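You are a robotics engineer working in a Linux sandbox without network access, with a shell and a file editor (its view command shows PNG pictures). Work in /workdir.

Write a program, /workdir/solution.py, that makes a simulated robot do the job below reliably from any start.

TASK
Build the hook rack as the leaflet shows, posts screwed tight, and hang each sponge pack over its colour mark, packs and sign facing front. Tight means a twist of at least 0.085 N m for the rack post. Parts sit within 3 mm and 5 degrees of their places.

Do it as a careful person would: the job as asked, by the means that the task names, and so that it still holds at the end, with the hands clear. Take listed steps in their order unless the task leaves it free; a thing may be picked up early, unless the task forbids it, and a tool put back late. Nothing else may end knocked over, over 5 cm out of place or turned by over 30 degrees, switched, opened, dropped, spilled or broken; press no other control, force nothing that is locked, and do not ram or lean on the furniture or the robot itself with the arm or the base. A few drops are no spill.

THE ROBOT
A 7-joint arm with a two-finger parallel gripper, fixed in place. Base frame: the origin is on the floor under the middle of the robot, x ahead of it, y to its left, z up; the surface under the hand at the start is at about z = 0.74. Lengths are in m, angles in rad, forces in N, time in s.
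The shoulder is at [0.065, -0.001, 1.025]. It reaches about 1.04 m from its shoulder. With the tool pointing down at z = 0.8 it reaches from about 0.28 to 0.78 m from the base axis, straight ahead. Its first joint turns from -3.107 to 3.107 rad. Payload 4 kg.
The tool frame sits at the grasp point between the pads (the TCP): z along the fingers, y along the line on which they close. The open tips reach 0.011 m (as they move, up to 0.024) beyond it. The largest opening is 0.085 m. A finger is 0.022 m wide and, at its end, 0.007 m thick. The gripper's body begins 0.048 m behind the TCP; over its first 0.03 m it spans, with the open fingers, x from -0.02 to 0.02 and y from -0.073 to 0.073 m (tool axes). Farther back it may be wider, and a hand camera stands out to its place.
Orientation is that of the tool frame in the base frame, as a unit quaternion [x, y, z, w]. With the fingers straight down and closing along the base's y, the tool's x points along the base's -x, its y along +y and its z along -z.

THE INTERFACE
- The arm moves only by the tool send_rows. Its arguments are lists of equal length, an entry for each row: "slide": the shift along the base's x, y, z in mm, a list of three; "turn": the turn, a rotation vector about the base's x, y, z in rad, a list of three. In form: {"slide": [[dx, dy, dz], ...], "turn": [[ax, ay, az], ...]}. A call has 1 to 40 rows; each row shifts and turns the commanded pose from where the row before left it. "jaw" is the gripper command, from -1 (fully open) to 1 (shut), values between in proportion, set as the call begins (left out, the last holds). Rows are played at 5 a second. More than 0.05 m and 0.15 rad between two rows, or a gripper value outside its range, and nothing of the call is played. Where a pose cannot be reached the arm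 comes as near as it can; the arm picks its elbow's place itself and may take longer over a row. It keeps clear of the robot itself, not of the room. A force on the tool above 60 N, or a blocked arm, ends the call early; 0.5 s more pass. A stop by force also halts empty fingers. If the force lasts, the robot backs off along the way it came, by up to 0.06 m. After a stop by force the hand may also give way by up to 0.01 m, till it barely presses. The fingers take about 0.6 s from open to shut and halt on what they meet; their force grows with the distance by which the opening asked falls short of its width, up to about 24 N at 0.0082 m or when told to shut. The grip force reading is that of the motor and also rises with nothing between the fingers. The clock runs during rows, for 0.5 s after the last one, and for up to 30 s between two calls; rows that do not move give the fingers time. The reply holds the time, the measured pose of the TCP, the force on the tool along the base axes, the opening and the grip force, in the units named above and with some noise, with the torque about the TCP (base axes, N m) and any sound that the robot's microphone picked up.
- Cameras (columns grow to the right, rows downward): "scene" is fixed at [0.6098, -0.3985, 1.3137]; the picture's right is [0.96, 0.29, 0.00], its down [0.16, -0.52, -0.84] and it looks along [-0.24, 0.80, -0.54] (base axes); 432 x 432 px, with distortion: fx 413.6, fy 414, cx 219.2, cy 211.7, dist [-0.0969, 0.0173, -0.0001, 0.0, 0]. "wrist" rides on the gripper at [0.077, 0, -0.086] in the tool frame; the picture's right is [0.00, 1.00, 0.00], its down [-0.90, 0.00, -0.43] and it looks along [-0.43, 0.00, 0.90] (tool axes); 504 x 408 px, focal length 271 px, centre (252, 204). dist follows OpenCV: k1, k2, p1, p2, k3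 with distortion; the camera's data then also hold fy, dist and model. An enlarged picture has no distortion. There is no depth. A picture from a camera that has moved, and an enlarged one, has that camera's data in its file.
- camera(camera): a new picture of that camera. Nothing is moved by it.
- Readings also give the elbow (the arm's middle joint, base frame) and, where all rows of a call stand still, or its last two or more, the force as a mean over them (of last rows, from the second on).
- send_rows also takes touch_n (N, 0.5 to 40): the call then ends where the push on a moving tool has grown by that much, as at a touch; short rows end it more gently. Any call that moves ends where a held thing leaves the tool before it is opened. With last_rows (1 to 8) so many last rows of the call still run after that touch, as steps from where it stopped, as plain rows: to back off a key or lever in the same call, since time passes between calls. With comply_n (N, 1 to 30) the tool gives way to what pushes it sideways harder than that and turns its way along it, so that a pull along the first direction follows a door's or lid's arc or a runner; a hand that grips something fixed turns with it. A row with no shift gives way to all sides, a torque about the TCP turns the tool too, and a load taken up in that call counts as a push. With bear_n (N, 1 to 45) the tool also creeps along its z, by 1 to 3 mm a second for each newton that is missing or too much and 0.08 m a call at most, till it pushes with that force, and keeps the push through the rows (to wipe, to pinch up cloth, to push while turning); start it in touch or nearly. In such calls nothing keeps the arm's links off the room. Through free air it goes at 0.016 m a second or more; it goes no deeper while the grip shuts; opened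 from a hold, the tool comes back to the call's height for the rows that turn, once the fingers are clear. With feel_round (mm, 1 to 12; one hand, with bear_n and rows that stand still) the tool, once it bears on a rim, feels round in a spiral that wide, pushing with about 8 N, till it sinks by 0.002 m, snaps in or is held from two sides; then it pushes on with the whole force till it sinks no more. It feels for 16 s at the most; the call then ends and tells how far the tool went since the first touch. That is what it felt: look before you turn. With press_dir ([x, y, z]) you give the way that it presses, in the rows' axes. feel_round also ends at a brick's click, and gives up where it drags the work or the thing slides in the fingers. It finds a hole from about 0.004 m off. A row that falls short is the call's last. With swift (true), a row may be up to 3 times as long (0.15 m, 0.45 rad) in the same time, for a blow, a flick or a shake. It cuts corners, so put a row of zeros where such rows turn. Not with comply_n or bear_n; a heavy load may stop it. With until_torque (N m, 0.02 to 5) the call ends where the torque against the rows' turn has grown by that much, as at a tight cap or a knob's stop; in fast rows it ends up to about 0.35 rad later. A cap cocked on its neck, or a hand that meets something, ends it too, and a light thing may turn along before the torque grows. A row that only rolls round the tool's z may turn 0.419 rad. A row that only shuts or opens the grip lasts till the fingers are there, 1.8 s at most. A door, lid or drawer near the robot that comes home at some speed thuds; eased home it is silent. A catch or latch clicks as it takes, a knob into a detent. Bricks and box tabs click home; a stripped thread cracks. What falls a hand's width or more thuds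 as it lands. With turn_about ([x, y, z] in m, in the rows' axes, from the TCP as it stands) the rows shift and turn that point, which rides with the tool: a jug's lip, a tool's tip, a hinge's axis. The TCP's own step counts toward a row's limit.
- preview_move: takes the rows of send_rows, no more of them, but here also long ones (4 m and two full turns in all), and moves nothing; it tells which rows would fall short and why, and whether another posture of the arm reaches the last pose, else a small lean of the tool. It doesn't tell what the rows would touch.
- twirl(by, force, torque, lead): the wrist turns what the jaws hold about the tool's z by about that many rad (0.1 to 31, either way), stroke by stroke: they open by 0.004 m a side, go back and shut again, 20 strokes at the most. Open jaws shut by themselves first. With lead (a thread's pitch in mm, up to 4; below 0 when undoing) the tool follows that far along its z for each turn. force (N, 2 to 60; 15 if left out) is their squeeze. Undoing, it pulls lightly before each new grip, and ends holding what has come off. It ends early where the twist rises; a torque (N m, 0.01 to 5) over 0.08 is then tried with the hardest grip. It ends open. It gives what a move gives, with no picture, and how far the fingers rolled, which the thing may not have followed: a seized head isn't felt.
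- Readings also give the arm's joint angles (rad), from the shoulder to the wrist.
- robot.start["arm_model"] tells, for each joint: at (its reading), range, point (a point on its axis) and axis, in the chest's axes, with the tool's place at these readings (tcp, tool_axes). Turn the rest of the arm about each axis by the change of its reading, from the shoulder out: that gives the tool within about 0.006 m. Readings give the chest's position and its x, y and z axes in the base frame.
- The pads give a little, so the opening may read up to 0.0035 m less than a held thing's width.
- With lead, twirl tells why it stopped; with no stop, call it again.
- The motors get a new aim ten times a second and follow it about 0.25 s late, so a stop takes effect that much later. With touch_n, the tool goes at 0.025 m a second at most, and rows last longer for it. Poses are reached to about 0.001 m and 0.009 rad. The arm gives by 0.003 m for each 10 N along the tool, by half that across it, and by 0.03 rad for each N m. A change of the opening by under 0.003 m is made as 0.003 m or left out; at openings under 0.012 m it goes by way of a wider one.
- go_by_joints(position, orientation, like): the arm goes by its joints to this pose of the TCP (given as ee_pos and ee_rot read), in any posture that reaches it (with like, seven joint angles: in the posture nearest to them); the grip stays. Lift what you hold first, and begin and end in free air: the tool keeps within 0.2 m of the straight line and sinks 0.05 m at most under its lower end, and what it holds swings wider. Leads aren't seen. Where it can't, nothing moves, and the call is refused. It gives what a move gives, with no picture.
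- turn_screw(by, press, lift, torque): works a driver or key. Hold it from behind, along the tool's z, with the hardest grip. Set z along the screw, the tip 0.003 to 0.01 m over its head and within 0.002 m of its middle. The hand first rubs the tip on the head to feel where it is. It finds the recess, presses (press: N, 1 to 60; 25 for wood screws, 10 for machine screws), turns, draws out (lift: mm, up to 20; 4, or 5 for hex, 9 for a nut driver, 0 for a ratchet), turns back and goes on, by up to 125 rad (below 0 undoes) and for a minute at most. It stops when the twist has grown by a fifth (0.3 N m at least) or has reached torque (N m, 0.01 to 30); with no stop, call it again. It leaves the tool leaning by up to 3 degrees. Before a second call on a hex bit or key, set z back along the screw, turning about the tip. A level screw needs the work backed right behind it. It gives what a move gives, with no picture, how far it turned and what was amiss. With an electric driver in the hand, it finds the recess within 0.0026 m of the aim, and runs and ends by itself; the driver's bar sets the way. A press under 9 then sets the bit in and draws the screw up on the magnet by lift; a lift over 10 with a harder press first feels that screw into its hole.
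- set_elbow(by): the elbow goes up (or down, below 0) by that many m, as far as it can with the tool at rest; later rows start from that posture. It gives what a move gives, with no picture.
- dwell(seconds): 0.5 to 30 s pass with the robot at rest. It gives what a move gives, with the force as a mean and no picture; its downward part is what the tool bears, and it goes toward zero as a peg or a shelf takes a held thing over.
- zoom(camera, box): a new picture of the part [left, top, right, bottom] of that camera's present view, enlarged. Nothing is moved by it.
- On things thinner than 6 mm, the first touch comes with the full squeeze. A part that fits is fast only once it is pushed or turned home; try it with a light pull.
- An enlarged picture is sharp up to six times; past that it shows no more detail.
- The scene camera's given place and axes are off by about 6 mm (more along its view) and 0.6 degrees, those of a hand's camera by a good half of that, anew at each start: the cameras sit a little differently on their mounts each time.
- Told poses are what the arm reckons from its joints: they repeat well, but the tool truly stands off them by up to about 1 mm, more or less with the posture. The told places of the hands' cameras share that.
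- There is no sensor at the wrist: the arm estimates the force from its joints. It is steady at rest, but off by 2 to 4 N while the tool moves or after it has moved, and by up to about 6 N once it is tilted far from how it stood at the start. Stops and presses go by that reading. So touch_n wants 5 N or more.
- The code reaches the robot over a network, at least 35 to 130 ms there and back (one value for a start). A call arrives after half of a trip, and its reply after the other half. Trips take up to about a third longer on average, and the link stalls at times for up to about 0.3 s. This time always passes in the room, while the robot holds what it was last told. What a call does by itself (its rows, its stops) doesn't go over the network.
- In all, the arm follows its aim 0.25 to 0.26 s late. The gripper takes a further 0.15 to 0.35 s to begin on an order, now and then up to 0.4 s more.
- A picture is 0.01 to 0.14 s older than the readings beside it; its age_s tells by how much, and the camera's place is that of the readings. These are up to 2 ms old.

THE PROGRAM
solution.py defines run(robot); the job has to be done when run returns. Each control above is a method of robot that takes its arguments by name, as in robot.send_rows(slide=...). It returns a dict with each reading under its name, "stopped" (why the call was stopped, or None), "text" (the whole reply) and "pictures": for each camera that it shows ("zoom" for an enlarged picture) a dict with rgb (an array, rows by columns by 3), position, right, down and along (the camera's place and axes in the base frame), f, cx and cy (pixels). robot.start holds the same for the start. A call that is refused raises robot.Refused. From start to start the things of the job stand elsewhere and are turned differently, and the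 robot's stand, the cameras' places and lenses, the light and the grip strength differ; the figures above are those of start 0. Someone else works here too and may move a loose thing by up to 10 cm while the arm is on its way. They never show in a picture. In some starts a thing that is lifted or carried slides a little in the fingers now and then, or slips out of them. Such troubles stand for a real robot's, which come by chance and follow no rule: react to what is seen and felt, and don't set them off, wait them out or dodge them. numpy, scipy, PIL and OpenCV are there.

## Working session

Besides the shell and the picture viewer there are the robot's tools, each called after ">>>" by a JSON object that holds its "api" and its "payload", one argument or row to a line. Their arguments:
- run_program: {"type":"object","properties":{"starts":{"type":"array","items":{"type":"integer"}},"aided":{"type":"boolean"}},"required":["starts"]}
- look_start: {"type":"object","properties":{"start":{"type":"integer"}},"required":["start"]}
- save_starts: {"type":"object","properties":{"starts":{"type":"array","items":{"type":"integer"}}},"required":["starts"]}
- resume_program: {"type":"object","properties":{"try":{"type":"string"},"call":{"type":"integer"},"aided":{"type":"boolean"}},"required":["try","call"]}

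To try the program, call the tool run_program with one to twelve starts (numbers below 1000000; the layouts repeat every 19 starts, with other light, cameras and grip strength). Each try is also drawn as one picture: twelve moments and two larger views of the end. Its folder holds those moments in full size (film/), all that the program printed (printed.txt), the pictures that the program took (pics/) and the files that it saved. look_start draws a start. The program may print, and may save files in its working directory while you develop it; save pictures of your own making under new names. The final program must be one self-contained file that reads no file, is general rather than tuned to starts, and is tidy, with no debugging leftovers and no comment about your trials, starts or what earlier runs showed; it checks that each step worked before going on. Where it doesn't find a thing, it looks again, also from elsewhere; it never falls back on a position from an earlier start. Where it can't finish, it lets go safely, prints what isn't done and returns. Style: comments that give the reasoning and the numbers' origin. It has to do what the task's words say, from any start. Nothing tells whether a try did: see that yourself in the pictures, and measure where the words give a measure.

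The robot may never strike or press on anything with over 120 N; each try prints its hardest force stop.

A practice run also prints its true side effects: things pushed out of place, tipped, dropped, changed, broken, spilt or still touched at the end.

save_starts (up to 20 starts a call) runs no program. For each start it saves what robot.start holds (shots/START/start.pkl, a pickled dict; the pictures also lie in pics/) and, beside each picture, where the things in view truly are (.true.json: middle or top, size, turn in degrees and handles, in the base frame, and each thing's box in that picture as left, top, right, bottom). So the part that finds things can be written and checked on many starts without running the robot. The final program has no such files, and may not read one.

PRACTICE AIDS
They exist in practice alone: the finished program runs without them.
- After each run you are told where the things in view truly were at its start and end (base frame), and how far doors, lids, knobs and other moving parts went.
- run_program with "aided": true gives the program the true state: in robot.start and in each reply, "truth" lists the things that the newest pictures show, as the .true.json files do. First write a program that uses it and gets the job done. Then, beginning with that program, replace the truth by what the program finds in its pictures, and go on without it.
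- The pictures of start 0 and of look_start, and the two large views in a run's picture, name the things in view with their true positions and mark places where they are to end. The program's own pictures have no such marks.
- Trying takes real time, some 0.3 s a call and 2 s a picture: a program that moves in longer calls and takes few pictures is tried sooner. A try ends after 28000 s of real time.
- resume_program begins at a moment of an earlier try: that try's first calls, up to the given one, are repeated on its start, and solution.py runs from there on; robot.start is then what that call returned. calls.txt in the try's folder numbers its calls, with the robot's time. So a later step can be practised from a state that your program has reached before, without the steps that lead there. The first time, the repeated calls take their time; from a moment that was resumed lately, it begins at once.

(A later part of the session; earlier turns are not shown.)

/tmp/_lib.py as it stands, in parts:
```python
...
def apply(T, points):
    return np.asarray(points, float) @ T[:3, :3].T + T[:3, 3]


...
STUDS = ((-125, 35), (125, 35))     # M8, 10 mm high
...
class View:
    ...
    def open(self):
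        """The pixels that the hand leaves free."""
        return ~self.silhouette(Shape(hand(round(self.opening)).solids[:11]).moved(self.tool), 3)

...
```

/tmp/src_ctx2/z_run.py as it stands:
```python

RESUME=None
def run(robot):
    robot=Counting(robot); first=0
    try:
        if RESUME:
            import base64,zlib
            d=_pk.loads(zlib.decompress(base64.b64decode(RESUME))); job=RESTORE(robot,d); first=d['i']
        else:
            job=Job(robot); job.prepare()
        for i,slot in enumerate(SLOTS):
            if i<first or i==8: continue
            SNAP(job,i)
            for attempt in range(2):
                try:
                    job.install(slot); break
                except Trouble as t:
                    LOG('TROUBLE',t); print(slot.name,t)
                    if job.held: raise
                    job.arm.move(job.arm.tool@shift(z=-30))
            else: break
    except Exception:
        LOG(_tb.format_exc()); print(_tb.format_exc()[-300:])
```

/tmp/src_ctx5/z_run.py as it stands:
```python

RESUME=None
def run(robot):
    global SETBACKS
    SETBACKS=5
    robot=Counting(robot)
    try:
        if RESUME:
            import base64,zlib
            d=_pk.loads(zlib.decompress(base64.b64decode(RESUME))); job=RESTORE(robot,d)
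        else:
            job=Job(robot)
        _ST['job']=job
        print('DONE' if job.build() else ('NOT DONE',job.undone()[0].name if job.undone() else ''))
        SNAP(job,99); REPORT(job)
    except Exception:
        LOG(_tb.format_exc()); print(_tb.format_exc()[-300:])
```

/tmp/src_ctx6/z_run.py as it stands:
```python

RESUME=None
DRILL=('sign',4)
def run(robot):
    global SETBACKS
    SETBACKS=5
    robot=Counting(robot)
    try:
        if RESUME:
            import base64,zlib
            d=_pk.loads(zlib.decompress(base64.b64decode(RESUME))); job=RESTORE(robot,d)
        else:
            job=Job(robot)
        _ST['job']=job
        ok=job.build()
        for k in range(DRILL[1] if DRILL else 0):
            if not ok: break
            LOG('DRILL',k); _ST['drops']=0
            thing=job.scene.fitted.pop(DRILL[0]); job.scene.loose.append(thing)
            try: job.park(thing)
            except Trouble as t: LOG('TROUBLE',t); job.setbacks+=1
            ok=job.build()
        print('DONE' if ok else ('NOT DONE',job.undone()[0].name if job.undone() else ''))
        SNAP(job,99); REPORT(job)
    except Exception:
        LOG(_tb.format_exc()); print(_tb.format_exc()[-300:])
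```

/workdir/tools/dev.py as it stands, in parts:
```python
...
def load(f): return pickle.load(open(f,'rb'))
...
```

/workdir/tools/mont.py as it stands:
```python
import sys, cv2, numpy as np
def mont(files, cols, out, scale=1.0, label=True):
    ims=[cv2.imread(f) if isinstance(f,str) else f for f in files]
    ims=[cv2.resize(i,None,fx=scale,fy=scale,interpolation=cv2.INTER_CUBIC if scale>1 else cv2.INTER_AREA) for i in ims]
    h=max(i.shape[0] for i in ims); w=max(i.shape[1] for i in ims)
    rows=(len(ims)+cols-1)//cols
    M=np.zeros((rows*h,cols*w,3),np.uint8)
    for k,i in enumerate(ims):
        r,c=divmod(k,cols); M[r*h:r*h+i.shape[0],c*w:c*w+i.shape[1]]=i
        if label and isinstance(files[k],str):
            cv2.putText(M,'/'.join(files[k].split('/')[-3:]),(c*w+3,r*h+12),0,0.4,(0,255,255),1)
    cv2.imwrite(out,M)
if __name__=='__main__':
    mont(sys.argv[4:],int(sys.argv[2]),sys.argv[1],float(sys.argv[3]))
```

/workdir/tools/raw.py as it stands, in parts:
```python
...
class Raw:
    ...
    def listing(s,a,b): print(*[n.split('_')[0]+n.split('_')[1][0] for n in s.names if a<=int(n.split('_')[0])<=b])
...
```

```bash
cd /workdir && cat src/z_run.py; for f in runs/0[34]*/log.txt; do echo $(grep -m1 " closed 1[34]" $f | awk '{print $4}') $(dirname $f | sed 's/.*start//'); done | grep "\." | sort -n | uniq | tr '\n' ';'; grep -h twirl runs/0[34]*/log.txt | sed 's/.*fingers rolled: //' | sort | uniq -c | sort -rn | cut -c1-120 | head -30
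```

```text
RESUME=None
DRILL=None
def run(robot):
    global SETBACKS
    SETBACKS=5
    robot=Counting(robot)
    try:
        if RESUME:
            import base64,zlib
            d=_pk.loads(zlib.decompress(base64.b64decode(RESUME))); job=RESTORE(robot,d)
        else:
            job=Job(robot)
        _ST['job']=job
        ok=job.build()
        for k in range(DRILL[1] if DRILL else 0):
            if not ok: break
            LOG('DRILL',k); _ST['drops']=0
            thing=job.scene.fitted.pop(DRILL[0]); job.scene.loose.append(thing)
            try: job.park(thing)
            except Trouble as t: LOG('TROUBLE',t); job.setbacks+=1
            ok=job.build()
        if not ok: job.give_up()
        print('DONE' if ok else ('NOT DONE',job.undone()[0].name if job.undone() else ''))
        SNAP(job,99); REPORT(job)
    except Exception:
        LOG(_tb.format_exc()); print(_tb.format_exc()[-300:])
21.2 106;21.5 257;21.6 257;21.8 17;22.7 103;23.4 112;23.8 245;24.8 241;25.5 13;25.7 113;26.1 110;28.0 107;28.5 22;28.9 26;29.1 109;29.6 29;29.6 4;30.3 105;30.3 243;30.6 223;30.8 1;32.6 118;32.7 236;33.2 30;35.3 231;35.7 258;35.9 15;36.3 15;36.7 5;38.6 2;38.8 104;39.1 28;39.5 115;39.6 108;39.6 111;40.4 204;43.9 25;     25 15.533; strokes: 6
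     19 15.882; strokes: 6
     19 15.708; strokes: 6
     14 9.442; strokes: 6; stopped: the twist at the wrist rose to the torque asked for
     11 8.762; strokes: 5; stopped: the twist at the wrist rose to the torque asked for
      6 9.652; strokes: 6; stopped: the twist at the wrist rose to the torque asked for
      6 15.359; strokes: 6
      5 9.006; strokes: 5; stopped: the twist at the wrist rose to the torque asked for
      4 9.006; strokes: 6; stopped: the twist at the wrist rose to the torque asked for
      4 16.232; strokes: 6
      3 8.762; strokes: 6; stopped: the twist at the wrist rose to the torque asked for
      3 8.744; strokes: 5; stopped: the twist at the wrist rose to the torque asked for
      2 9.634; strokes: 7; stopped: the twist at the wrist rose to the torque asked for
      2 9.617; strokes: 6; stopped: the twist at the wrist rose to the torque asked for
      2 9.268; strokes: 6; stopped: the twist at the wrist rose to the torque asked for
      2 8.744; strokes: 6; stopped: the twist at the wrist rose to the torque asked for
      2 16.057; strokes: 6
      1 9.739; strokes: 6; stopped: the twist at the wrist rose to the torque asked for
      1 9.721; strokes: 7; stopped: the twist at the wrist rose to the torque asked for
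      1 9.564; strokes: 6; stopped: the twist at the wrist rose to the torque asked for
      1 9.547; strokes: 6; stopped: the twist at the wrist rose to the torque asked for
      1 9.477; strokes: 6; stopped: the twist at the wrist rose to the torque asked for
      1 9.46; strokes: 7; stopped: the twist at the wrist rose to the torque asked for
      1 9.425; strokes: 7; stopped: the twist at the wrist rose to the torque asked for
      1 9.425; strokes: 6; stopped: the twist at the wrist rose to the torque asked for
      1 9.093; strokes: 5; stopped: the twist at the wrist rose to the torque asked for
      1 8.988; strokes: 5; stopped: the twist at the wrist rose to the torque asked for
      1 8.971; strokes: 5; stopped: the twist at the wrist rose to the torque asked for
      1 8.954; strokes: 6; stopped: the twist at the wrist rose to the torque asked for
      1 8.954; strokes: 5; stopped: the twist at the wrist rose to the torque asked for
```

```bash
cd /workdir && grep twirl runs/036_start106/calls.txt runs/046_start257/calls.txt; cat > solution.py <<'E'
import numpy as np
def run(robot):
    def yaw():
        T=robot.camera(camera='wrist').get('truth') or []
        p=np.array(robot.start['ee_pos'])
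        b=[t['yaw'] for t in T if t['name']=='hook rack base']
        T=[t for t in T if t['name']=='rack post']
        t=min(T,key=lambda t:np.linalg.norm(np.array(t['centre'])[:2]-p[:2]))
        return t['yaw'],b
    def step(a,n=3,**k):
        return robot.send_rows(slide=[[0,0,0]]*(2+n),turn=[[0,0,a/2]]*2+[[0,0,0]]*n,**k)
    f=open('log.txt','w')
    print(robot.start['text'][-120:],yaw(),file=f)
    D=[]
    for i in range(10):
        a=step(0,6,jaw=1); b=step(-0.12,0); c=step(0); d=step(0,6,jaw=0.4)
        D.append([b['torque'][2]-a['torque'][2],b['torque'][2]-d['torque'][2],c['torque'][2]-d['torque'][2]])
        print(a['grasp_force'],[r['torque'][2] for r in (a,b,c,d)],yaw(),b.get('sound'),file=f)
    print('mean',np.mean(D,0).round(3),'sd',np.std(D,0).round(3),file=f)
E
```

```text
runs/036_start106/calls.txt:124 313.0 s twirl
runs/036_start106/calls.txt:125 373.6 s twirl
runs/036_start106/calls.txt:293 763.2 s twirl
runs/036_start106/calls.txt:294 824.1 s twirl
runs/046_start257/calls.txt:124 260.1 s twirl
runs/046_start257/calls.txt:125 325.1 s twirl
runs/046_start257/calls.txt:230 575.5 s twirl
runs/046_start257/calls.txt:231 645.3 s twirl
```

>>> {"api": "resume_program", "payload": {
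  "try": "036_start106",
  "call": 125,
  "aided": true
}}

```text
start 106: the program ran to its end; ended at 453 s after 51 calls; force stops 0; side effects: none; picture: runs/051_start106/film.png
truly, at the start (base frame, m): hook rack base middle [0.483, 0.44, 0.751], turned -43.0 degrees; notched bar middle [0.337, 0.328, 0.749], turned -41.0 degrees; saddle hook middle [0.496, 0.176, 0.771], turned -27.0 degrees; saddle hook middle [0.536, 0.156, 0.771], turned -27.0 degrees; saddle hook middle [0.576, 0.136, 0.771], turned -27.0 degrees; pink sponge pack middle [0.293, 0.547, 0.785], turned -10.0 degrees; orange sponge pack middle [0.321, 0.653, 0.785], turned -22.0 degrees; purple sponge pack middle [0.216, 0.5, 0.785], turned -21.0 degrees; hook rack sign middle [0.382, 0.376, 0.766], turned 129.0 degrees; rack post middle [0.671, 0.342, 0.75], turned 30.0 degrees; rack post middle [0.75, 0.278, 0.75], turned -126.0 degrees; hook holder middle [0.546, 0.175, 0.76], turned -27.0 degrees
truly, at the end (base frame, m): hook rack base middle [0.483, 0.44, 0.751], turned -43.0 degrees; notched bar middle [0.337, 0.328, 0.749], turned -41.0 degrees; saddle hook middle [0.496, 0.176, 0.771], turned -27.0 degrees; saddle hook middle [0.536, 0.156, 0.771], turned -27.0 degrees; saddle hook middle [0.576, 0.136, 0.771], turned -27.0 degrees; orange sponge pack middle [0.321, 0.653, 0.785], turned -22.0 degrees; purple sponge pack middle [0.216, 0.5, 0.785], turned -21.0 degrees; hook rack sign middle [0.382, 0.376, 0.766], turned 129.0 degrees; rack post middle [0.416, 0.551, 0.831], turned -74.0 degrees; rack post middle [0.75, 0.278, 0.75], turned -126.0 degrees; address label middle [0.25, 0.759, 0.815], turned -45.0 degrees; label feeder middle [0.294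, 0.803, 0.777], turned -45.0 degrees; mascara box middle [0.141, 0.707, 0.751], turned -45.0 degrees; hook rack leaflet middle [0.762, 0.562, 0.873], turned -50.0 degrees; face powder box middle [0.074, 0.626, 0.752], turned -45.0 degrees; hook holder middle [0.546, 0.175, 0.76], turned -27.0 degrees
truly, parts that move: brown carton back wall turns from 90 (shut) to 0 (open) degrees: 178 at the start, 178 to 178 on the way, 178 at the end
```

>>> {"api": "resume_program", "payload": {
  "try": "047_start121",
  "call": 111,
  "aided": true
}}

```text
start 121: the program ran to its end; ended at 482 s after 51 calls; force stops 0; side effects: none; picture: runs/052_start121/film.png
truly, at the start (base frame, m): hook rack base middle [0.464, 0.445, 0.751], turned -41.0 degrees; notched bar middle [0.364, 0.364, 0.749], turned -31.0 degrees; saddle hook middle [0.366, 0.153, 0.771], turned -47.0 degrees; saddle hook middle [0.396, 0.12, 0.771], turned -47.0 degrees; saddle hook middle [0.426, 0.087, 0.771], turned -47.0 degrees; pink sponge pack middle [0.169, 0.4, 0.785], turned -47.0 degrees; orange sponge pack middle [0.342, 0.603, 0.785], turned 34.0 degrees; purple sponge pack middle [0.196, 0.449, 0.785], turned 156.0 degrees; hook rack sign middle [0.332, 0.297, 0.766], turned -45.0 degrees; rack post middle [0.638, 0.287, 0.818], turned 135.0 degrees; rack post middle [0.558, 0.246, 0.818], turned 125.0 degrees; hook holder middle [0.412, 0.135, 0.76], turned -47.0 degrees; address label middle [0.179, 0.688, 0.815], turned -45.0 degrees; hook rack leaflet middle [0.657, 0.57, 0.873], turned -46.0 degrees; face powder box middle [0.004, 0.555, 0.752], turned -45.0 degrees; mascara box middle [0.071, 0.636, 0.751], turned -45.0 degrees
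truly, at the end (base frame, m): hook rack base middle [0.464, 0.445, 0.751], turned -42.0 degrees; notched bar middle [0.364, 0.364, 0.749], turned -31.0 degrees; saddle hook middle [0.366, 0.153, 0.771], turned -47.0 degrees; saddle hook middle [0.396, 0.12, 0.771], turned -47.0 degrees; saddle hook middle [0.426, 0.087, 0.771], turned -47.0 degrees; pink sponge pack middle [0.169, 0.4, 0.785], turned -47.0 degrees; orange sponge pack middle [0.342, 0.603, 0.785], turned 34.0 degrees; purple sponge pack middle [0.196, 0.449, 0.785], turned 156.0 degrees; hook rack sign middle [0.332, 0.297, 0.766], turned -45.0 degrees; rack post middle [0.394, 0.554, 0.831], turned 169.0 degrees; rack post middle [0.581, 0.388, 0.831], turned 135.0 degrees; hook rack leaflet middle [0.657, 0.57, 0.873], turned -46.0 degrees; serum bottle middle [0.786, 0.157, 0.784], turned -45.0 degrees; hook holder middle [0.412, 0.135, 0.76], turned -47.0 degrees; roll-on perfume middle [0.742, 0.113, 0.78], turned -45.0 degrees; face cream jar middle [0.694, 0.065, 0.762], turned -45.0 degrees
```

```bash
cd /workdir && cat runs/051_start106/log.txt runs/052_start121/log.txt; cp solution.py tools/twist_test.py; cp tools/final_v3.py solution.py
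```

```text
.0, 0.0], [0.0, 0.0, 1.0]]
fingers rolled: 9.477
strokes: 6
stopped: the twist at the wrist rose to the torque asked for (-74.0, [-43.0])
20.4 [-0.04, 0.04, 0.02, -0.06] (-74.0, [-43.0]) None
20.8 [-0.06, 0.13, 0.11, 0.04] (-74.0, [-43.0]) None
21.1 [0.04, 0.05, 0.02, -0.05] (-74.0, [-43.0]) None
20.6 [-0.05, 0.15, 0.12, -0.06] (-74.0, [-43.0]) None
20.9 [-0.06, -0.03, -0.06, -0.07] (-74.0, [-43.0]) None
20.5 [-0.07, 0.03, -0.01, -0.09] (-74.0, [-43.0]) None
20.9 [-0.09, 0.06, 0.03, -0.06] (-74.0, [-43.0]) None
20.5 [-0.05, 0.12, 0.08, -0.06] (-74.0, [-43.0]) None
21.1 [-0.05, 0.11, 0.07, -0.02] (-74.0, [-43.0]) None
20.2 [-0.02, 0.19, 0.15, 0.06] (-74.0, [-43.0]) None
mean [0.13  0.122 0.09 ] sd [0.068 0.045 0.042]
.0, 0.0], [0.0, 0.0, 1.0]]
fingers rolled: 9.442
strokes: 6
stopped: the twist at the wrist rose to the torque asked for (135.0, [-42.0])
28.5 [0.08, 0.17, 0.13, 0.05] (135.0, [-42.0]) None
28.5 [0.05, 0.15, 0.12, 0.13] (135.0, [-42.0]) None
28.6 [0.13, 0.25, 0.22, 0.12] (135.0, [-42.0]) None
29.0 [0.12, 0.27, 0.24, 0.18] (135.0, [-42.0]) None
28.9 [0.19, 0.21, 0.18, 0.12] (135.0, [-42.0]) None
29.2 [0.13, 0.22, 0.19, 0.1] (135.0, [-42.0]) None
29.1 [0.13, 0.21, 0.17, 0.11] (135.0, [-42.0]) None
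29.0 [0.13, 0.21, 0.18, 0.13] (135.0, [-42.0]) None
29.4 [0.14, 0.26, 0.23, 0.16] (135.0, [-42.0]) None
29.5 [0.16, 0.27, 0.23, 0.12] (135.0, [-42.0]) None
mean [0.096 0.1   0.067] sd [0.033 0.033 0.032]
```

```bash
cd /workdir && grep -h "twirl(" runs/*/solution.py | sed 's/^ *//' | cut -c1-150 | sort | uniq -c | sort -rn | head; grep -l "twirl" runs/*/calls.txt | head -8; grep -h -i "stopped: \(the tw\|the fing\|the tor\)" runs/00*/*.txt runs/01*/*.txt runs/02*/*.txt | sed 's/.*stopped: //' | cut -c1-100 | sort | uniq -c
```

```text
    125 stopped = arm.note(self.robot.twirl(by=31, force=20, torque=TWIST, lead=1.25))
runs/013_start0/calls.txt
runs/013_start1/calls.txt
runs/013_start3/calls.txt
runs/014_start14/calls.txt
runs/014_start16/calls.txt
runs/014_start3/calls.txt
runs/015_start0/calls.txt
runs/015_start14/calls.txt
     77 the twist at the wrist rose to the torque asked for
```

```bash
cd /workdir && cat > solution.py <<'E'
import numpy as np
def run(robot):
    def yaw():
        T=robot.camera(camera='wrist').get('truth') or []
        p=np.array(robot.start['ee_pos'])
        b=[t['yaw'] for t in T if t['name']=='hook rack base']
        T=[t for t in T if t['name']=='rack post']
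        t=min(T,key=lambda t:np.linalg.norm(np.array(t['centre'])[:2]-p[:2]))
        return t['yaw'],b,t
    f=open('log.txt','w')
    print(yaw(),file=f)
    t0=robot.start['time_s']
    for q in (0.1,0.15,0.2,0.3,0.5,1.0):
        r=robot.twirl(by=3,force=60,torque=q,lead=1.25)
        print(q,round(r['time_s']-t0,1),r['ee_pos'][2],r['torque'],r['text'].split('chest axes')[1][54:].replace('\n','; '),r.get('sound'),yaw()[:2],file=f); t0=r['time_s']
    for speed in (0.02,0.1,0.3):
      for q in (0.1,0.15,0.2,0.3):
        n=int(0.6/speed)
        robot.send_rows(slide=[[0,0,0]]*6,turn=[[0,0,0]]*6,jaw=1); 
        a=robot.send_rows(slide=[[0,0,0]],turn=[[0,0,0]])
        r=robot.send_rows(slide=[[0,0,0]]*n,turn=[[0,0,-speed]]*n,until_torque=q)
        d=r['joint angles'][6]-a['joint angles'][6]
        o=robot.send_rows(slide=[[0,0,0]]*6,turn=[[0,0,0]]*6,jaw=0.4)
        print(speed,q,round(d,2),a['torque'][2],r['torque'][2],o['torque'][2],(r['stopped'] or '')[:60],yaw()[:2],file=f)
        robot.send_rows(slide=[[0,0,0]]*5,turn=[[0,0,abs(d)/5]]*5)
E
```

```text
(no output)
```

>>> {"api": "resume_program", "payload": {
  "try": "047_start121",
  "call": 111,
  "aided": true
}}

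```text
start 121: the program ran to its end; ended at 630 s after 85 calls; force stops 0; side effects: none; picture: runs/053_start121/film.png
truly, at the start (base frame, m): hook rack base middle [0.464, 0.445, 0.751], turned -41.0 degrees; notched bar middle [0.364, 0.364, 0.749], turned -31.0 degrees; saddle hook middle [0.366, 0.153, 0.771], turned -47.0 degrees; saddle hook middle [0.396, 0.12, 0.771], turned -47.0 degrees; saddle hook middle [0.426, 0.087, 0.771], turned -47.0 degrees; pink sponge pack middle [0.169, 0.4, 0.785], turned -47.0 degrees; orange sponge pack middle [0.342, 0.603, 0.785], turned 34.0 degrees; purple sponge pack middle [0.196, 0.449, 0.785], turned 156.0 degrees; hook rack sign middle [0.332, 0.297, 0.766], turned -45.0 degrees; rack post middle [0.638, 0.287, 0.818], turned 135.0 degrees; rack post middle [0.558, 0.246, 0.818], turned 125.0 degrees; hook holder middle [0.412, 0.135, 0.76], turned -47.0 degrees; address label middle [0.179, 0.688, 0.815], turned -45.0 degrees; hook rack leaflet middle [0.657, 0.57, 0.873], turned -46.0 degrees; face powder box middle [0.004, 0.555, 0.752], turned -45.0 degrees; mascara box middle [0.071, 0.636, 0.751], turned -45.0 degrees
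truly, at the end (base frame, m): hook rack base middle [0.464, 0.445, 0.751], turned -42.0 degrees; notched bar middle [0.364, 0.364, 0.749], turned -31.0 degrees; saddle hook middle [0.366, 0.153, 0.771], turned -47.0 degrees; saddle hook middle [0.396, 0.12, 0.771], turned -47.0 degrees; saddle hook middle [0.426, 0.087, 0.771], turned -47.0 degrees; pink sponge pack middle [0.169, 0.4, 0.785], turned -47.0 degrees; orange sponge pack middle [0.342, 0.603, 0.785], turned 34.0 degrees; purple sponge pack middle [0.196, 0.449, 0.785], turned 156.0 degrees; hook rack sign middle [0.332, 0.297, 0.766], turned -45.0 degrees; rack post middle [0.394, 0.554, 0.831], turned 169.0 degrees; rack post middle [0.581, 0.388, 0.831], turned 135.0 degrees; hook rack leaflet middle [0.657, 0.57, 0.873], turned -46.0 degrees; serum bottle middle [0.786, 0.157, 0.784], turned -45.0 degrees; hook holder middle [0.412, 0.135, 0.76], turned -47.0 degrees; roll-on perfume middle [0.742, 0.113, 0.78], turned -45.0 degrees; face cream jar middle [0.694, 0.065, 0.762], turned -45.0 degrees
```

```bash
cd /workdir && cat runs/053_start121/log.txt; cp solution.py tools/twist_test2.py; cp tools/final_v3.py solution.py
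```

```text
(135.0, [-42.0], {'name': 'rack post', 'centre': [0.581, 0.389, 0.831], 'size': [0.03, 0.03, 0.157], 'yaw': 135.0, 'tilt': 0, 'foot_top_z': [0.752, 0.909]})
0.1 12.9 0.8735 [0.07, -0.13, 0.12] fingers rolled: 0.0; strokes: 2; stopped: the twist at the wrist rose to the torque asked for None (135.0, [-42.0])
0.15 13.9 0.8736 [-0.04, -0.24, 0.14] fingers rolled: 0.279; strokes: 2; stopped: the twist at the wrist rose to the torque asked for None (135.0, [-42.0])
0.2 21.4 0.8736 [-0.02, -0.16, 0.16] fingers rolled: 3.002; strokes: 3 None (135.0, [-42.0])
0.3 22.2 0.8738 [-0.23, -0.31, 0.18] fingers rolled: 3.002; strokes: 3 None (135.0, [-42.0])
0.5 26.0 0.8748 [-0.01, -0.05, 0.19] fingers rolled: 3.002; strokes: 3 None (135.0, [-42.0])
1.0 26.6 0.8753 [0.12, -0.18, 0.26] fingers rolled: 3.002; strokes: 3 None (135.0, [-42.0])
0.02 0.1 -0.01 0.28 0.26 0.3 stopped in row 2: the torque grew by the amount asked; the c (135.0, [-42.0])
0.02 0.15 -0.02 0.28 0.23 0.34 stopped in row 3: the torque grew by the amount asked; the c (135.0, [-42.0])
0.02 0.2 -0.05 0.28 0.37 0.35 stopped in row 3: the torque grew by the amount asked; the c (135.0, [-42.0])
0.02 0.3 -0.55 0.35 0.21 0.11  (135.0, [-42.0])
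0.1 0.1 -0.03 0.22 0.13 0.21 stopped in row 2: the torque grew by the amount asked; the c (135.0, [-42.0])
0.1 0.15 -0.45 0.3 0.36 0.24  (135.0, [-42.0])
0.1 0.2 -0.21 0.09 0.11 0.25 stopped in row 3: the torque grew by the amount asked; the c (135.0, [-42.0])
0.1 0.3 -0.45 0.17 0.27 0.15  (135.0, [-42.0])
0.3 0.1 -0.16 0.21 0.15 0.23 stopped in row 2: the torque grew by the amount asked; the c (135.0, [-42.0])
0.3 0.15 -0.16 0.27 0.27 0.32 stopped in row 2: the torque grew by the amount asked; the c (138.0, [-42.0])
0.3 0.2 -0.43 0.28 0.24 0.16  (135.0, [-42.0])
0.3 0.3 -0.51 0.19 0.29 0.25  (135.0, [-42.0])
```

```bash
cd /workdir && cat > solution.py <<'E'
import numpy as np
def run(robot):
    def yaw():
        T=robot.camera(camera='wrist').get('truth') or []
        p=np.array(robot.start['ee_pos'])
        T=[t for t in T if t['name']=='rack post']
        t=min(T,key=lambda t:np.linalg.norm(np.array(t['centre'])[:2]-p[:2]))
        return t['yaw']
    f=open('log.txt','w')
    def tw(by,q,force=20):
        r=robot.twirl(by=by,force=force,torque=q,lead=1.25*np.sign(by)*0.5)
        print(by,q,r['text'].split('chest axes')[1][54:].replace('\n','; ')[:75],r.get('sound'),yaw(),file=f)
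    for q in (0.15,0.15,0.16,0.16,0.17,0.17,0.18,0.18,0.2,0.2,0.23): tw(1.5,q)
    for jaw in (0.4,1):
        out=[]
        for q in (0.04,0.07,0.1,0.13,0.16,0.19,0.22,0.26):
            k=0
            for i in range(6):
                a=robot.send_rows(slide=[[0,0,0]]*6,turn=[[0,0,0]]*6,jaw=jaw)
                r=robot.send_rows(slide=[[0,0,0]]*4,turn=[[0,0,-0.05]]*4,until_torque=q)
                k+=bool(r['stopped'])
                o=robot.send_rows(slide=[[0,0,0]]*6,turn=[[0,0,0]]*6,jaw=0.4)
                d=abs(o['joint angles'][6]-a['joint angles'][6])+0.04
                robot.send_rows(slide=[[0,0,0]]*7,turn=[[0,0,d/3]]*3+[[0,0,0]]*2+[[0,0,-0.02]]*2)
            out.append((q,k))
        print('jaw',jaw,out,yaw(),file=f)
    tw(-4,1.0,60)
    for q in (0.02,0.03,0.05,0.05,0.05,0.07,0.085,0.1,0.12,0.15): tw(1.5,q)
E
```

```text
(no output)
```

>>> {"api": "resume_program", "payload": {
  "try": "036_start106",
  "call": 125,
  "aided": true
}}

```text
start 106: the program ran to its end; ended at 1430 s after 430 calls; force stops 0; side effects: none; picture: runs/054_start106/film.png
truly, at the start (base frame, m): hook rack base middle [0.483, 0.44, 0.751], turned -43.0 degrees; notched bar middle [0.337, 0.328, 0.749], turned -41.0 degrees; saddle hook middle [0.496, 0.176, 0.771], turned -27.0 degrees; saddle hook middle [0.536, 0.156, 0.771], turned -27.0 degrees; saddle hook middle [0.576, 0.136, 0.771], turned -27.0 degrees; pink sponge pack middle [0.293, 0.547, 0.785], turned -10.0 degrees; orange sponge pack middle [0.321, 0.653, 0.785], turned -22.0 degrees; purple sponge pack middle [0.216, 0.5, 0.785], turned -21.0 degrees; hook rack sign middle [0.382, 0.376, 0.766], turned 129.0 degrees; rack post middle [0.671, 0.342, 0.75],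 turned 30.0 degrees; rack post middle [0.75, 0.278, 0.75], turned -126.0 degrees; hook holder middle [0.546, 0.175, 0.76], turned -27.0 degrees
truly, at the end (base frame, m): hook rack base middle [0.48, 0.442, 0.751], turned -42.0 degrees; notched bar middle [0.337, 0.328, 0.749], turned -41.0 degrees; saddle hook middle [0.496, 0.176, 0.771], turned -27.0 degrees; saddle hook middle [0.536, 0.156, 0.771], turned -27.0 degrees; saddle hook middle [0.576, 0.136, 0.771], turned -27.0 degrees; pink sponge pack middle [0.293, 0.547, 0.785], turned -10.0 degrees; orange sponge pack middle [0.321, 0.653, 0.785], turned -22.0 degrees; purple sponge pack middle [0.216, 0.5, 0.785], turned -21.0 degrees; hook rack sign middle [0.382, 0.376, 0.766], turned 129.0 degrees; rack post middle [0.411, 0.552, 0.831], turned -70.0 degrees; rack post middle [0.75, 0.278, 0.75], turned -126.0 degrees; address label middle [0.25, 0.759, 0.815], turned -45.0 degrees; label feeder middle [0.294, 0.803, 0.777], turned -45.0 degrees; mascara box middle [0.141, 0.707, 0.751], turned -45.0 degrees; hook rack leaflet middle [0.762, 0.562, 0.873], turned -50.0 degrees; face powder box middle [0.074, 0.626, 0.752], turned -45.0 degrees
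```

```bash
cd /workdir && cat runs/054_start106/log.txt; cp solution.py tools/twist_test3.py; cp tools/final_v3.py solution.py
```

```text
1.5 0.15 fingers rolled: 0.471; strokes: 2; stopped: the twist at the wrist rose to  None -74.0
1.5 0.15 fingers rolled: 1.03; strokes: 2; stopped: the twist at the wrist rose to t None -74.0
1.5 0.16 fingers rolled: 1.501; strokes: 3 None -74.0
1.5 0.16 fingers rolled: 1.501; strokes: 3 None -74.0
1.5 0.17 fingers rolled: 1.501; strokes: 2 None -74.0
1.5 0.17 fingers rolled: 1.501; strokes: 2 None -74.0
1.5 0.18 fingers rolled: 1.501; strokes: 2 None -74.0
1.5 0.18 fingers rolled: 1.501; strokes: 2 None -74.0
1.5 0.2 fingers rolled: 1.501; strokes: 2 None -74.0
1.5 0.2 fingers rolled: 1.501; strokes: 2 None -74.0
1.5 0.23 fingers rolled: 1.501; strokes: 2 None -74.0
jaw 0.4 [(0.04, 6), (0.07, 2), (0.1, 3), (0.13, 1), (0.16, 1), (0.19, 0), (0.22, 0), (0.26, 0)] -74.0
jaw 1 [(0.04, 3), (0.07, 6), (0.1, 5), (0.13, 4), (0.16, 2), (0.19, 3), (0.22, 1), (0.26, 0)] -73.0
-4 1.0 fingers rolled: -3.997; strokes: 2 None -55.0
1.5 0.02 fingers rolled: 0.0; strokes: 2; stopped: the twist at the wrist rose to th None -53.0
1.5 0.03 fingers rolled: 0.0; strokes: 2; stopped: the twist at the wrist rose to th None -53.0
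1.5 0.05 fingers rolled: 0.0; strokes: 2; stopped: the twist at the wrist rose to th None -54.0
1.5 0.05 fingers rolled: 0.035; strokes: 2; stopped: the twist at the wrist rose to  None -55.0
1.5 0.05 fingers rolled: 0.0; strokes: 2; stopped: the twist at the wrist rose to th None -56.0
1.5 0.07 fingers rolled: 0.0; strokes: 2; stopped: the twist at the wrist rose to th None -56.0
1.5 0.085 fingers rolled: 0.035; strokes: 2; stopped: the twist at the wrist rose to  None -58.0
1.5 0.1 fingers rolled: 0.035; strokes: 2; stopped: the twist at the wrist rose to  None -64.0
1.5 0.12 fingers rolled: 0.035; strokes: 2; stopped: the twist at the wrist rose to  None -67.0
1.5 0.15 fingers rolled: 0.035; strokes: 2; stopped: the twist at the wrist rose to  None -70.0
```

```bash
cd /workdir && cat > solution.py <<'E'
import numpy as np
def run(robot):
    def rows(turns,**k):
        return robot.send_rows(slide=[[0,0,0]]*len(turns),turn=[[0,0,a] for a in turns],**k)
    f=open('log.txt','w')
    print(robot.start['joint angles'],file=f)
    j=robot.start['joint angles'][6]
    rows([0]*5,jaw=0.4); r=rows([0.1]*2+[0]*2); s=np.sign(r['joint angles'][6]-j); j=r['joint angles'][6]
    rows([-s*j/10]*10+[0]*2)
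    for name,jaw,turns in (('control',0.45,[-0.08]*3),('slow',1,[-0.08]*3),('fast',1,[-0.4]*2)):
        D=[]
        for i in range(45):
            a=rows([0]*6,jaw=jaw); b=rows(turns); c=rows([0]); d=rows([0]*6,jaw=0.3)
            rows([-t for t in turns]+[0])
            D.append([b['torque'][2]-a['torque'][2],b['torque'][2]-d['torque'][2],c['torque'][2]-d['torque'][2]])
        print(name,a['grasp_force'],'mean',np.mean(D,0).round(3),'se',(np.std(D,0)/len(D)**.5).round(3),file=f)
    print([(t['yaw'],t['centre']) for t in robot.camera(camera='wrist')['truth'] if t['name'] in('rack post','hook rack base')],file=f)
E
```

```text
(no output)
```

>>> {"api": "resume_program", "payload": {
  "try": "036_start106",
  "call": 125,
  "aided": true
}}

```text
start 106: the program ran to its end; ended at 1432 s after 679 calls; force stops 0; side effects: none; picture: runs/055_start106/film.png
truly, at the start (base frame, m): hook rack base middle [0.483, 0.44, 0.751], turned -43.0 degrees; notched bar middle [0.337, 0.328, 0.749], turned -41.0 degrees; saddle hook middle [0.496, 0.176, 0.771], turned -27.0 degrees; saddle hook middle [0.536, 0.156, 0.771], turned -27.0 degrees; saddle hook middle [0.576, 0.136, 0.771], turned -27.0 degrees; pink sponge pack middle [0.293, 0.547, 0.785], turned -10.0 degrees; orange sponge pack middle [0.321, 0.653, 0.785], turned -22.0 degrees; purple sponge pack middle [0.216, 0.5, 0.785], turned -21.0 degrees; hook rack sign middle [0.382, 0.376, 0.766], turned 129.0 degrees; rack post middle [0.671, 0.342, 0.75], turned 30.0 degrees; rack post middle [0.75, 0.278, 0.75], turned -126.0 degrees; hook holder middle [0.546, 0.175, 0.76], turned -27.0 degrees
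truly, at the end (base frame, m): hook rack base middle [0.483, 0.44, 0.751], turned -43.0 degrees; notched bar middle [0.337, 0.328, 0.749], turned -41.0 degrees; saddle hook middle [0.496, 0.176, 0.771], turned -27.0 degrees; saddle hook middle [0.536, 0.156, 0.771], turned -27.0 degrees; saddle hook middle [0.576, 0.136, 0.771], turned -27.0 degrees; pink sponge pack middle [0.293, 0.547, 0.785], turned -10.0 degrees; orange sponge pack middle [0.321, 0.653, 0.785], turned -22.0 degrees; purple sponge pack middle [0.216, 0.5, 0.785], turned -21.0 degrees; hook rack sign middle [0.382, 0.376, 0.766], turned 129.0 degrees; rack post middle [0.416, 0.551, 0.831], turned -74.0 degrees; rack post middle [0.75, 0.278, 0.75], turned -126.0 degrees; address label middle [0.25, 0.759, 0.815], turned -45.0 degrees; label feeder middle [0.294, 0.803, 0.777], turned -45.0 degrees; mascara box middle [0.141, 0.707, 0.751], turned -45.0 degrees; hook rack leaflet middle [0.762, 0.562, 0.873], turned -50.0 degrees; face powder box middle [0.074, 0.626, 0.752], turned -45.0 degrees
```

>>> {"api": "resume_program", "payload": {
  "try": "047_start121",
  "call": 111,
  "aided": true
}}

```text
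start 121: the program ran to its end; ended at 1452 s after 679 calls; force stops 0; side effects: none; picture: runs/056_start121/film.png
truly, at the start (base frame, m): hook rack base middle [0.464, 0.445, 0.751], turned -41.0 degrees; notched bar middle [0.364, 0.364, 0.749], turned -31.0 degrees; saddle hook middle [0.366, 0.153, 0.771], turned -47.0 degrees; saddle hook middle [0.396, 0.12, 0.771], turned -47.0 degrees; saddle hook middle [0.426, 0.087, 0.771], turned -47.0 degrees; pink sponge pack middle [0.169, 0.4, 0.785], turned -47.0 degrees; orange sponge pack middle [0.342, 0.603, 0.785], turned 34.0 degrees; purple sponge pack middle [0.196, 0.449, 0.785], turned 156.0 degrees; hook rack sign middle [0.332, 0.297, 0.766], turned -45.0 degrees; rack post middle [0.638, 0.287, 0.818], turned 135.0 degrees; rack post middle [0.558, 0.246, 0.818], turned 125.0 degrees; hook holder middle [0.412, 0.135, 0.76], turned -47.0 degrees; address label middle [0.179, 0.688, 0.815], turned -45.0 degrees; hook rack leaflet middle [0.657, 0.57, 0.873], turned -46.0 degrees; face powder box middle [0.004, 0.555, 0.752], turned -45.0 degrees; mascara box middle [0.071, 0.636, 0.751], turned -45.0 degrees
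truly, at the end (base frame, m): hook rack base middle [0.464, 0.445, 0.751], turned -42.0 degrees; notched bar middle [0.364, 0.364, 0.749], turned -31.0 degrees; saddle hook middle [0.396, 0.12, 0.771], turned -47.0 degrees; saddle hook middle [0.426, 0.087, 0.771], turned -47.0 degrees; pink sponge pack middle [0.169, 0.4, 0.785], turned -47.0 degrees; orange sponge pack middle [0.342, 0.603, 0.785], turned 34.0 degrees; purple sponge pack middle [0.196, 0.449, 0.785], turned 156.0 degrees; hook rack sign middle [0.332, 0.297, 0.766], turned -45.0 degrees; rack post middle [0.394, 0.554, 0.831], turned 169.0 degrees; rack post middle [0.581, 0.389, 0.831], turned 135.0 degrees; hook rack leaflet middle [0.657, 0.57, 0.873], turned -46.0 degrees; serum bottle middle [0.786, 0.157, 0.784], turned -45.0 degrees; hook holder middle [0.412, 0.135, 0.76], turned -47.0 degrees; roll-on perfume middle [0.742, 0.113, 0.78], turned -45.0 degrees; face cream jar middle [0.694, 0.065, 0.762], turned -45.0 degrees; lip balm middle [0.643, 0.014, 0.773], turned -45.0 degrees
```

```bash
cd /workdir && cat runs/055_start106/log.txt runs/056_start121/log.txt; cp solution.py tools/twist_test4.py; cp tools/final_v3.py solution.py
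```

```text
[0.958, 1.002, -0.108, 0.794, 0.091, 1.363, -0.223]
control 0.0 mean [ 0.006 -0.004 -0.001] se [0.012 0.004 0.001]
slow 21.4 mean [0.119 0.122 0.097] se [0.012 0.006 0.007]
fast 21.0 mean [ 0.047  0.039 -0.024] se [0.014 0.006 0.005]
[(-43.0, [0.483, 0.44, 0.751]), (-74.0, [0.416, 0.551, 0.831]), (-126.0, [0.75, 0.278, 0.75])]
[0.6, 0.958, -0.099, 0.888, 0.086, 1.288, -0.15]
control 0.0 mean [-0.01   0.001  0.002] se [0.016 0.002 0.001]
slow 28.9 mean [0.112 0.122 0.088] se [0.011 0.003 0.003]
fast 28.8 mean [ 0.017  0.006 -0.043] se [0.013 0.01  0.011]
[(-42.0, [0.464, 0.445, 0.751]), (169.0, [0.394, 0.554, 0.831]), (135.0, [0.581, 0.389, 0.831])]
```

```bash
cd /workdir && awk '$2>1180 && $2<1290' runs/048_start128/calls.txt | sed 's/ s / /; s/send_rows/R/' | tr '\n' ';'; python3 - <<'E'
exec(open('/workdir/tools/dev.py').read())
out={}
for f in sorted(glob.glob('/workdir/runs/0[234]*/snap0.pkl')):
    n=int(f.split('start')[1].split('/')[0]); d=load(f)
    B=d['base']; sh=d['arm']['shoulder']
    out.setdefault(n%19,[]).append(round(max(np.linalg.norm((apply(B,(*s,0))-sh)[:2]) for s in STUDS)))
print(sorted(out.items()))
E
cat tools/raw.py; printf 'def run(robot):\n    robot.camera(camera="wrist")\n' > solution.py
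```

```text
586 1182.2 R;587 1187.5 R;588 1193.5 R;589 1194.9 R;590 1196.4 R;591 1197.4 R;592 1198.6 R;593 1202.9 R;594 1208.8 R;595 1210.4 R;596 1210.5 zoom;597 1212.8 R;598 1212.9 zoom;599 1215.2 R;600 1215.3 zoom;601 1224.9 R;602 1225.0 camera;603 1225.1 zoom;604 1228.0 R;605 1228.1 camera;606 1228.2 zoom;607 1231.0 R;608 1231.1 camera;609 1231.2 zoom;610 1240.0 R;611 1242.7 R;612 1242.9 camera;613 1243.0 zoom;614 1245.7 R;615 1245.8 camera;616 1245.9 zoom;617 1248.7 R;618 1248.9 camera;619 1249.0 zoom;620 1251.7 R;621 1251.8 camera;622 1251.9 zoom;623 1254.9 R;624 1257.4 R;625 1257.5 zoom;626 1260.4 R;627 1260.5 zoom;628 1262.8 R;629 1264.0 R;630 1265.5 R;631 1265.6 zoom;632 1265.8 camera;633 1268.0 R;634 1268.1 zoom;635 1269.5 R;636 1272.7 R;637 1275.2 R;638 1276.4 R;639 1276.5 camera;640 1276.6 zoom;641 1279.3 R;642 1279.4 camera;643 1279.6 zoom;644 1283.9 R;645 1284.0 camera;646 1284.1 zoom;647 1287.0 R;648 1287.1 camera;649 1287.2 zoom;[(0, [592, 592]), (1, [559, 560]), (2, [674]), (3, [586, 586, 586]), (4, [645, 645, 645, 645]), (5, [688]), (6, [613]), (7, [650]), (8, [668, 668, 668, 668, 668]), (9, [573, 573, 573]), (10, [551, 552, 551, 551]), (11, [659, 658, 659, 658, 658]), (12, [624, 624, 625]), (13, [623, 623, 622, 623, 623, 621]), (14, [694]), (15, [644, 644, 644, 644, 644, 644, 644, 645]), (16, [679]), (17, [658, 658, 658, 658, 657, 659]), (18, [650, 650, 650])]
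"""Pictures of a tidy run, with the camera calibrated as the program did."""
exec(open('/workdir/tools/dev.py').read())
class Raw:
    def __init__(s,run,base):
        s.d=f'/workdir/runs/{run}/pics/'; s.names=sorted((os.path.basename(f)[:-4] for f in glob.glob(s.d+'*.png')),key=lambda n:int(n.split('_')[0]))
        j=json.load(open(s.d+'000_wrist.json')); s.mount=np.eye(4)
        s.lens=pose((77,0,-86),frame(np.array([-0.4348,0,0.9005]),np.array([-0.9005,0,-0.4348])))
        z=[n for n in s.names if 'zoom' in n][:7]; V=[s.view(int(n.split('_')[0])) for n in z]
        s.mount,s.base,sc=calibrate(V[:6],V[6],pose((*base[:2],TABLE))@turn(Z*base[2]*DEG)); print('cal',s.mount[:3,3],desc(s.base),sc)
    def view(s,n,opening=85):
        f=s.d+[x for x in s.names if int(x.split('_')[0])==n and 'scene' not in x][0]
        v=View(dict(json.load(open(f+'.json')),rgb=cv2.imread(f+'.png')[:,:,::-1].copy()),s.mount,opening=opening); v.tool=v.told@inv(s.lens); return v
    def listing(s,a,b): print(*[n.split('_')[0]+n.split('_')[1][0] for n in s.names if a<=int(n.split('_')[0])<=b])
def full_rack(base):
    job=Job.__new__(Job); job.scene=sc=Scene(base); sc.leaflet=shift(3000,0,0); job.arm=type('A',(),{'reply':{'time_s':0}})
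    for sl in SLOTS: sc.fitted[sl.name]=Thing(sl.kind,base@sl.place@turn(X*HOOK_SAG*(sl.kind is HOOKS)))
    return job
```

>>> {"api": "resume_program", "payload": {
  "try": "048_start128",
  "call": 609
}}

```text
start 128: the program ran to its end; ended at 1231 s after 1 calls; force stops 0; side effects: none; picture: runs/057_start128/film.png
truly, at the start (base frame, m): hook rack base middle [0.626, 0.375, 0.751], turned -44.0 degrees; notched bar middle [0.534, 0.127, 0.749], turned -43.0 degrees; saddle hook middle [0.662, 0.13, 0.771], turned -55.0 degrees; saddle hook middle [0.688, 0.093, 0.771], turned -55.0 degrees; saddle hook middle [0.714, 0.057, 0.771], turned -55.0 degrees; pink sponge pack middle [0.411, 0.284, 0.785], turned -47.0 degrees; orange sponge pack middle [0.45, 0.471, 0.785], turned 70.0 degrees; purple sponge pack middle [0.29, 0.433, 0.785], turned -35.0 degrees; hook rack sign middle [0.464, 0.319, 0.766], turned 139.0 degrees; rack post middle [0.811, 0.274, 0.818], turned 167.0 degrees; rack post middle [0.774, 0.189, 0.818], turned 119.0 degrees; hook holder middle [0.706, 0.106, 0.76], turned -55.0 degrees; wrapped soap middle [0.767, -0.074, 0.765], turned -45.0 degrees; lip balm middle [0.82, -0.021, 0.773], turned -45.0 degrees; face cream jar middle [0.871, 0.03, 0.762], turned -45.0 degrees
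truly, at the end (base frame, m): hook rack base middle [0.581, 0.335, 0.751], turned -55.0 degrees; notched bar middle [0.61, 0.355, 0.881], turned 125.0 degrees; saddle hook middle [0.626, 0.281, 0.877], turned -55.0 degrees; saddle hook middle [0.586, 0.338, 0.877], turned -55.0 degrees; saddle hook middle [0.546, 0.396, 0.877], turned -55.0 degrees; pink sponge pack middle [0.539, 0.391, 0.838], turned -55.0 degrees; orange sponge pack middle [0.582, 0.335, 0.838], turned -56.0 degrees; purple sponge pack middle [0.623, 0.278, 0.838], turned -55.0 degrees; hook rack sign middle [0.61, 0.355, 0.916], turned -55.0 degrees; rack post middle [0.682, 0.253, 0.831], turned 137.0 degrees; rack post middle [0.539, 0.458, 0.831], turned -17.0 degrees; hook rack leaflet middle [0.758, 0.571, 0.873], turned -40.0 degrees; address label middle [0.356, 0.653, 0.815], turned -45.0 degrees; label feeder middle [0.4, 0.697, 0.777], turned -45.0 degrees; hook holder middle [0.705, 0.106, 0.76], turned -55.0 degrees; mascara box middle [0.247, 0.601, 0.751], turned -45.0 degrees
truly, parts that move: brown carton right wall turns from 90 (shut) to 0 (open) degrees: 2 at the start, 2 to 2 on the way, 2 at the end; brown carton back bottom flap turns from 90 (shut) to 0 (open) degrees: 0 at the start, 0 to 0 on the way, 0 at the end
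```

```bash
cd /workdir && cp tools/final_v3.py solution.py; cat > /tmp/a.py <<'E'
exec(open('/workdir/tools/raw.py').read())
r=Raw('048_start128',(626,375,-44))
r.listing(700,800)
E
python3 /tmp/a.py
```

```text
cal [-1.47  3.05  9.51] [626.03 373.88 740.43] yaw -44.43 z[-0.  0.  1.] 0.798715851430726
702z 704z 709z 710z 711w 713z 714z 716z 717z 722w 723z 725w 726z 728w 729z 740z 742z 744z
```

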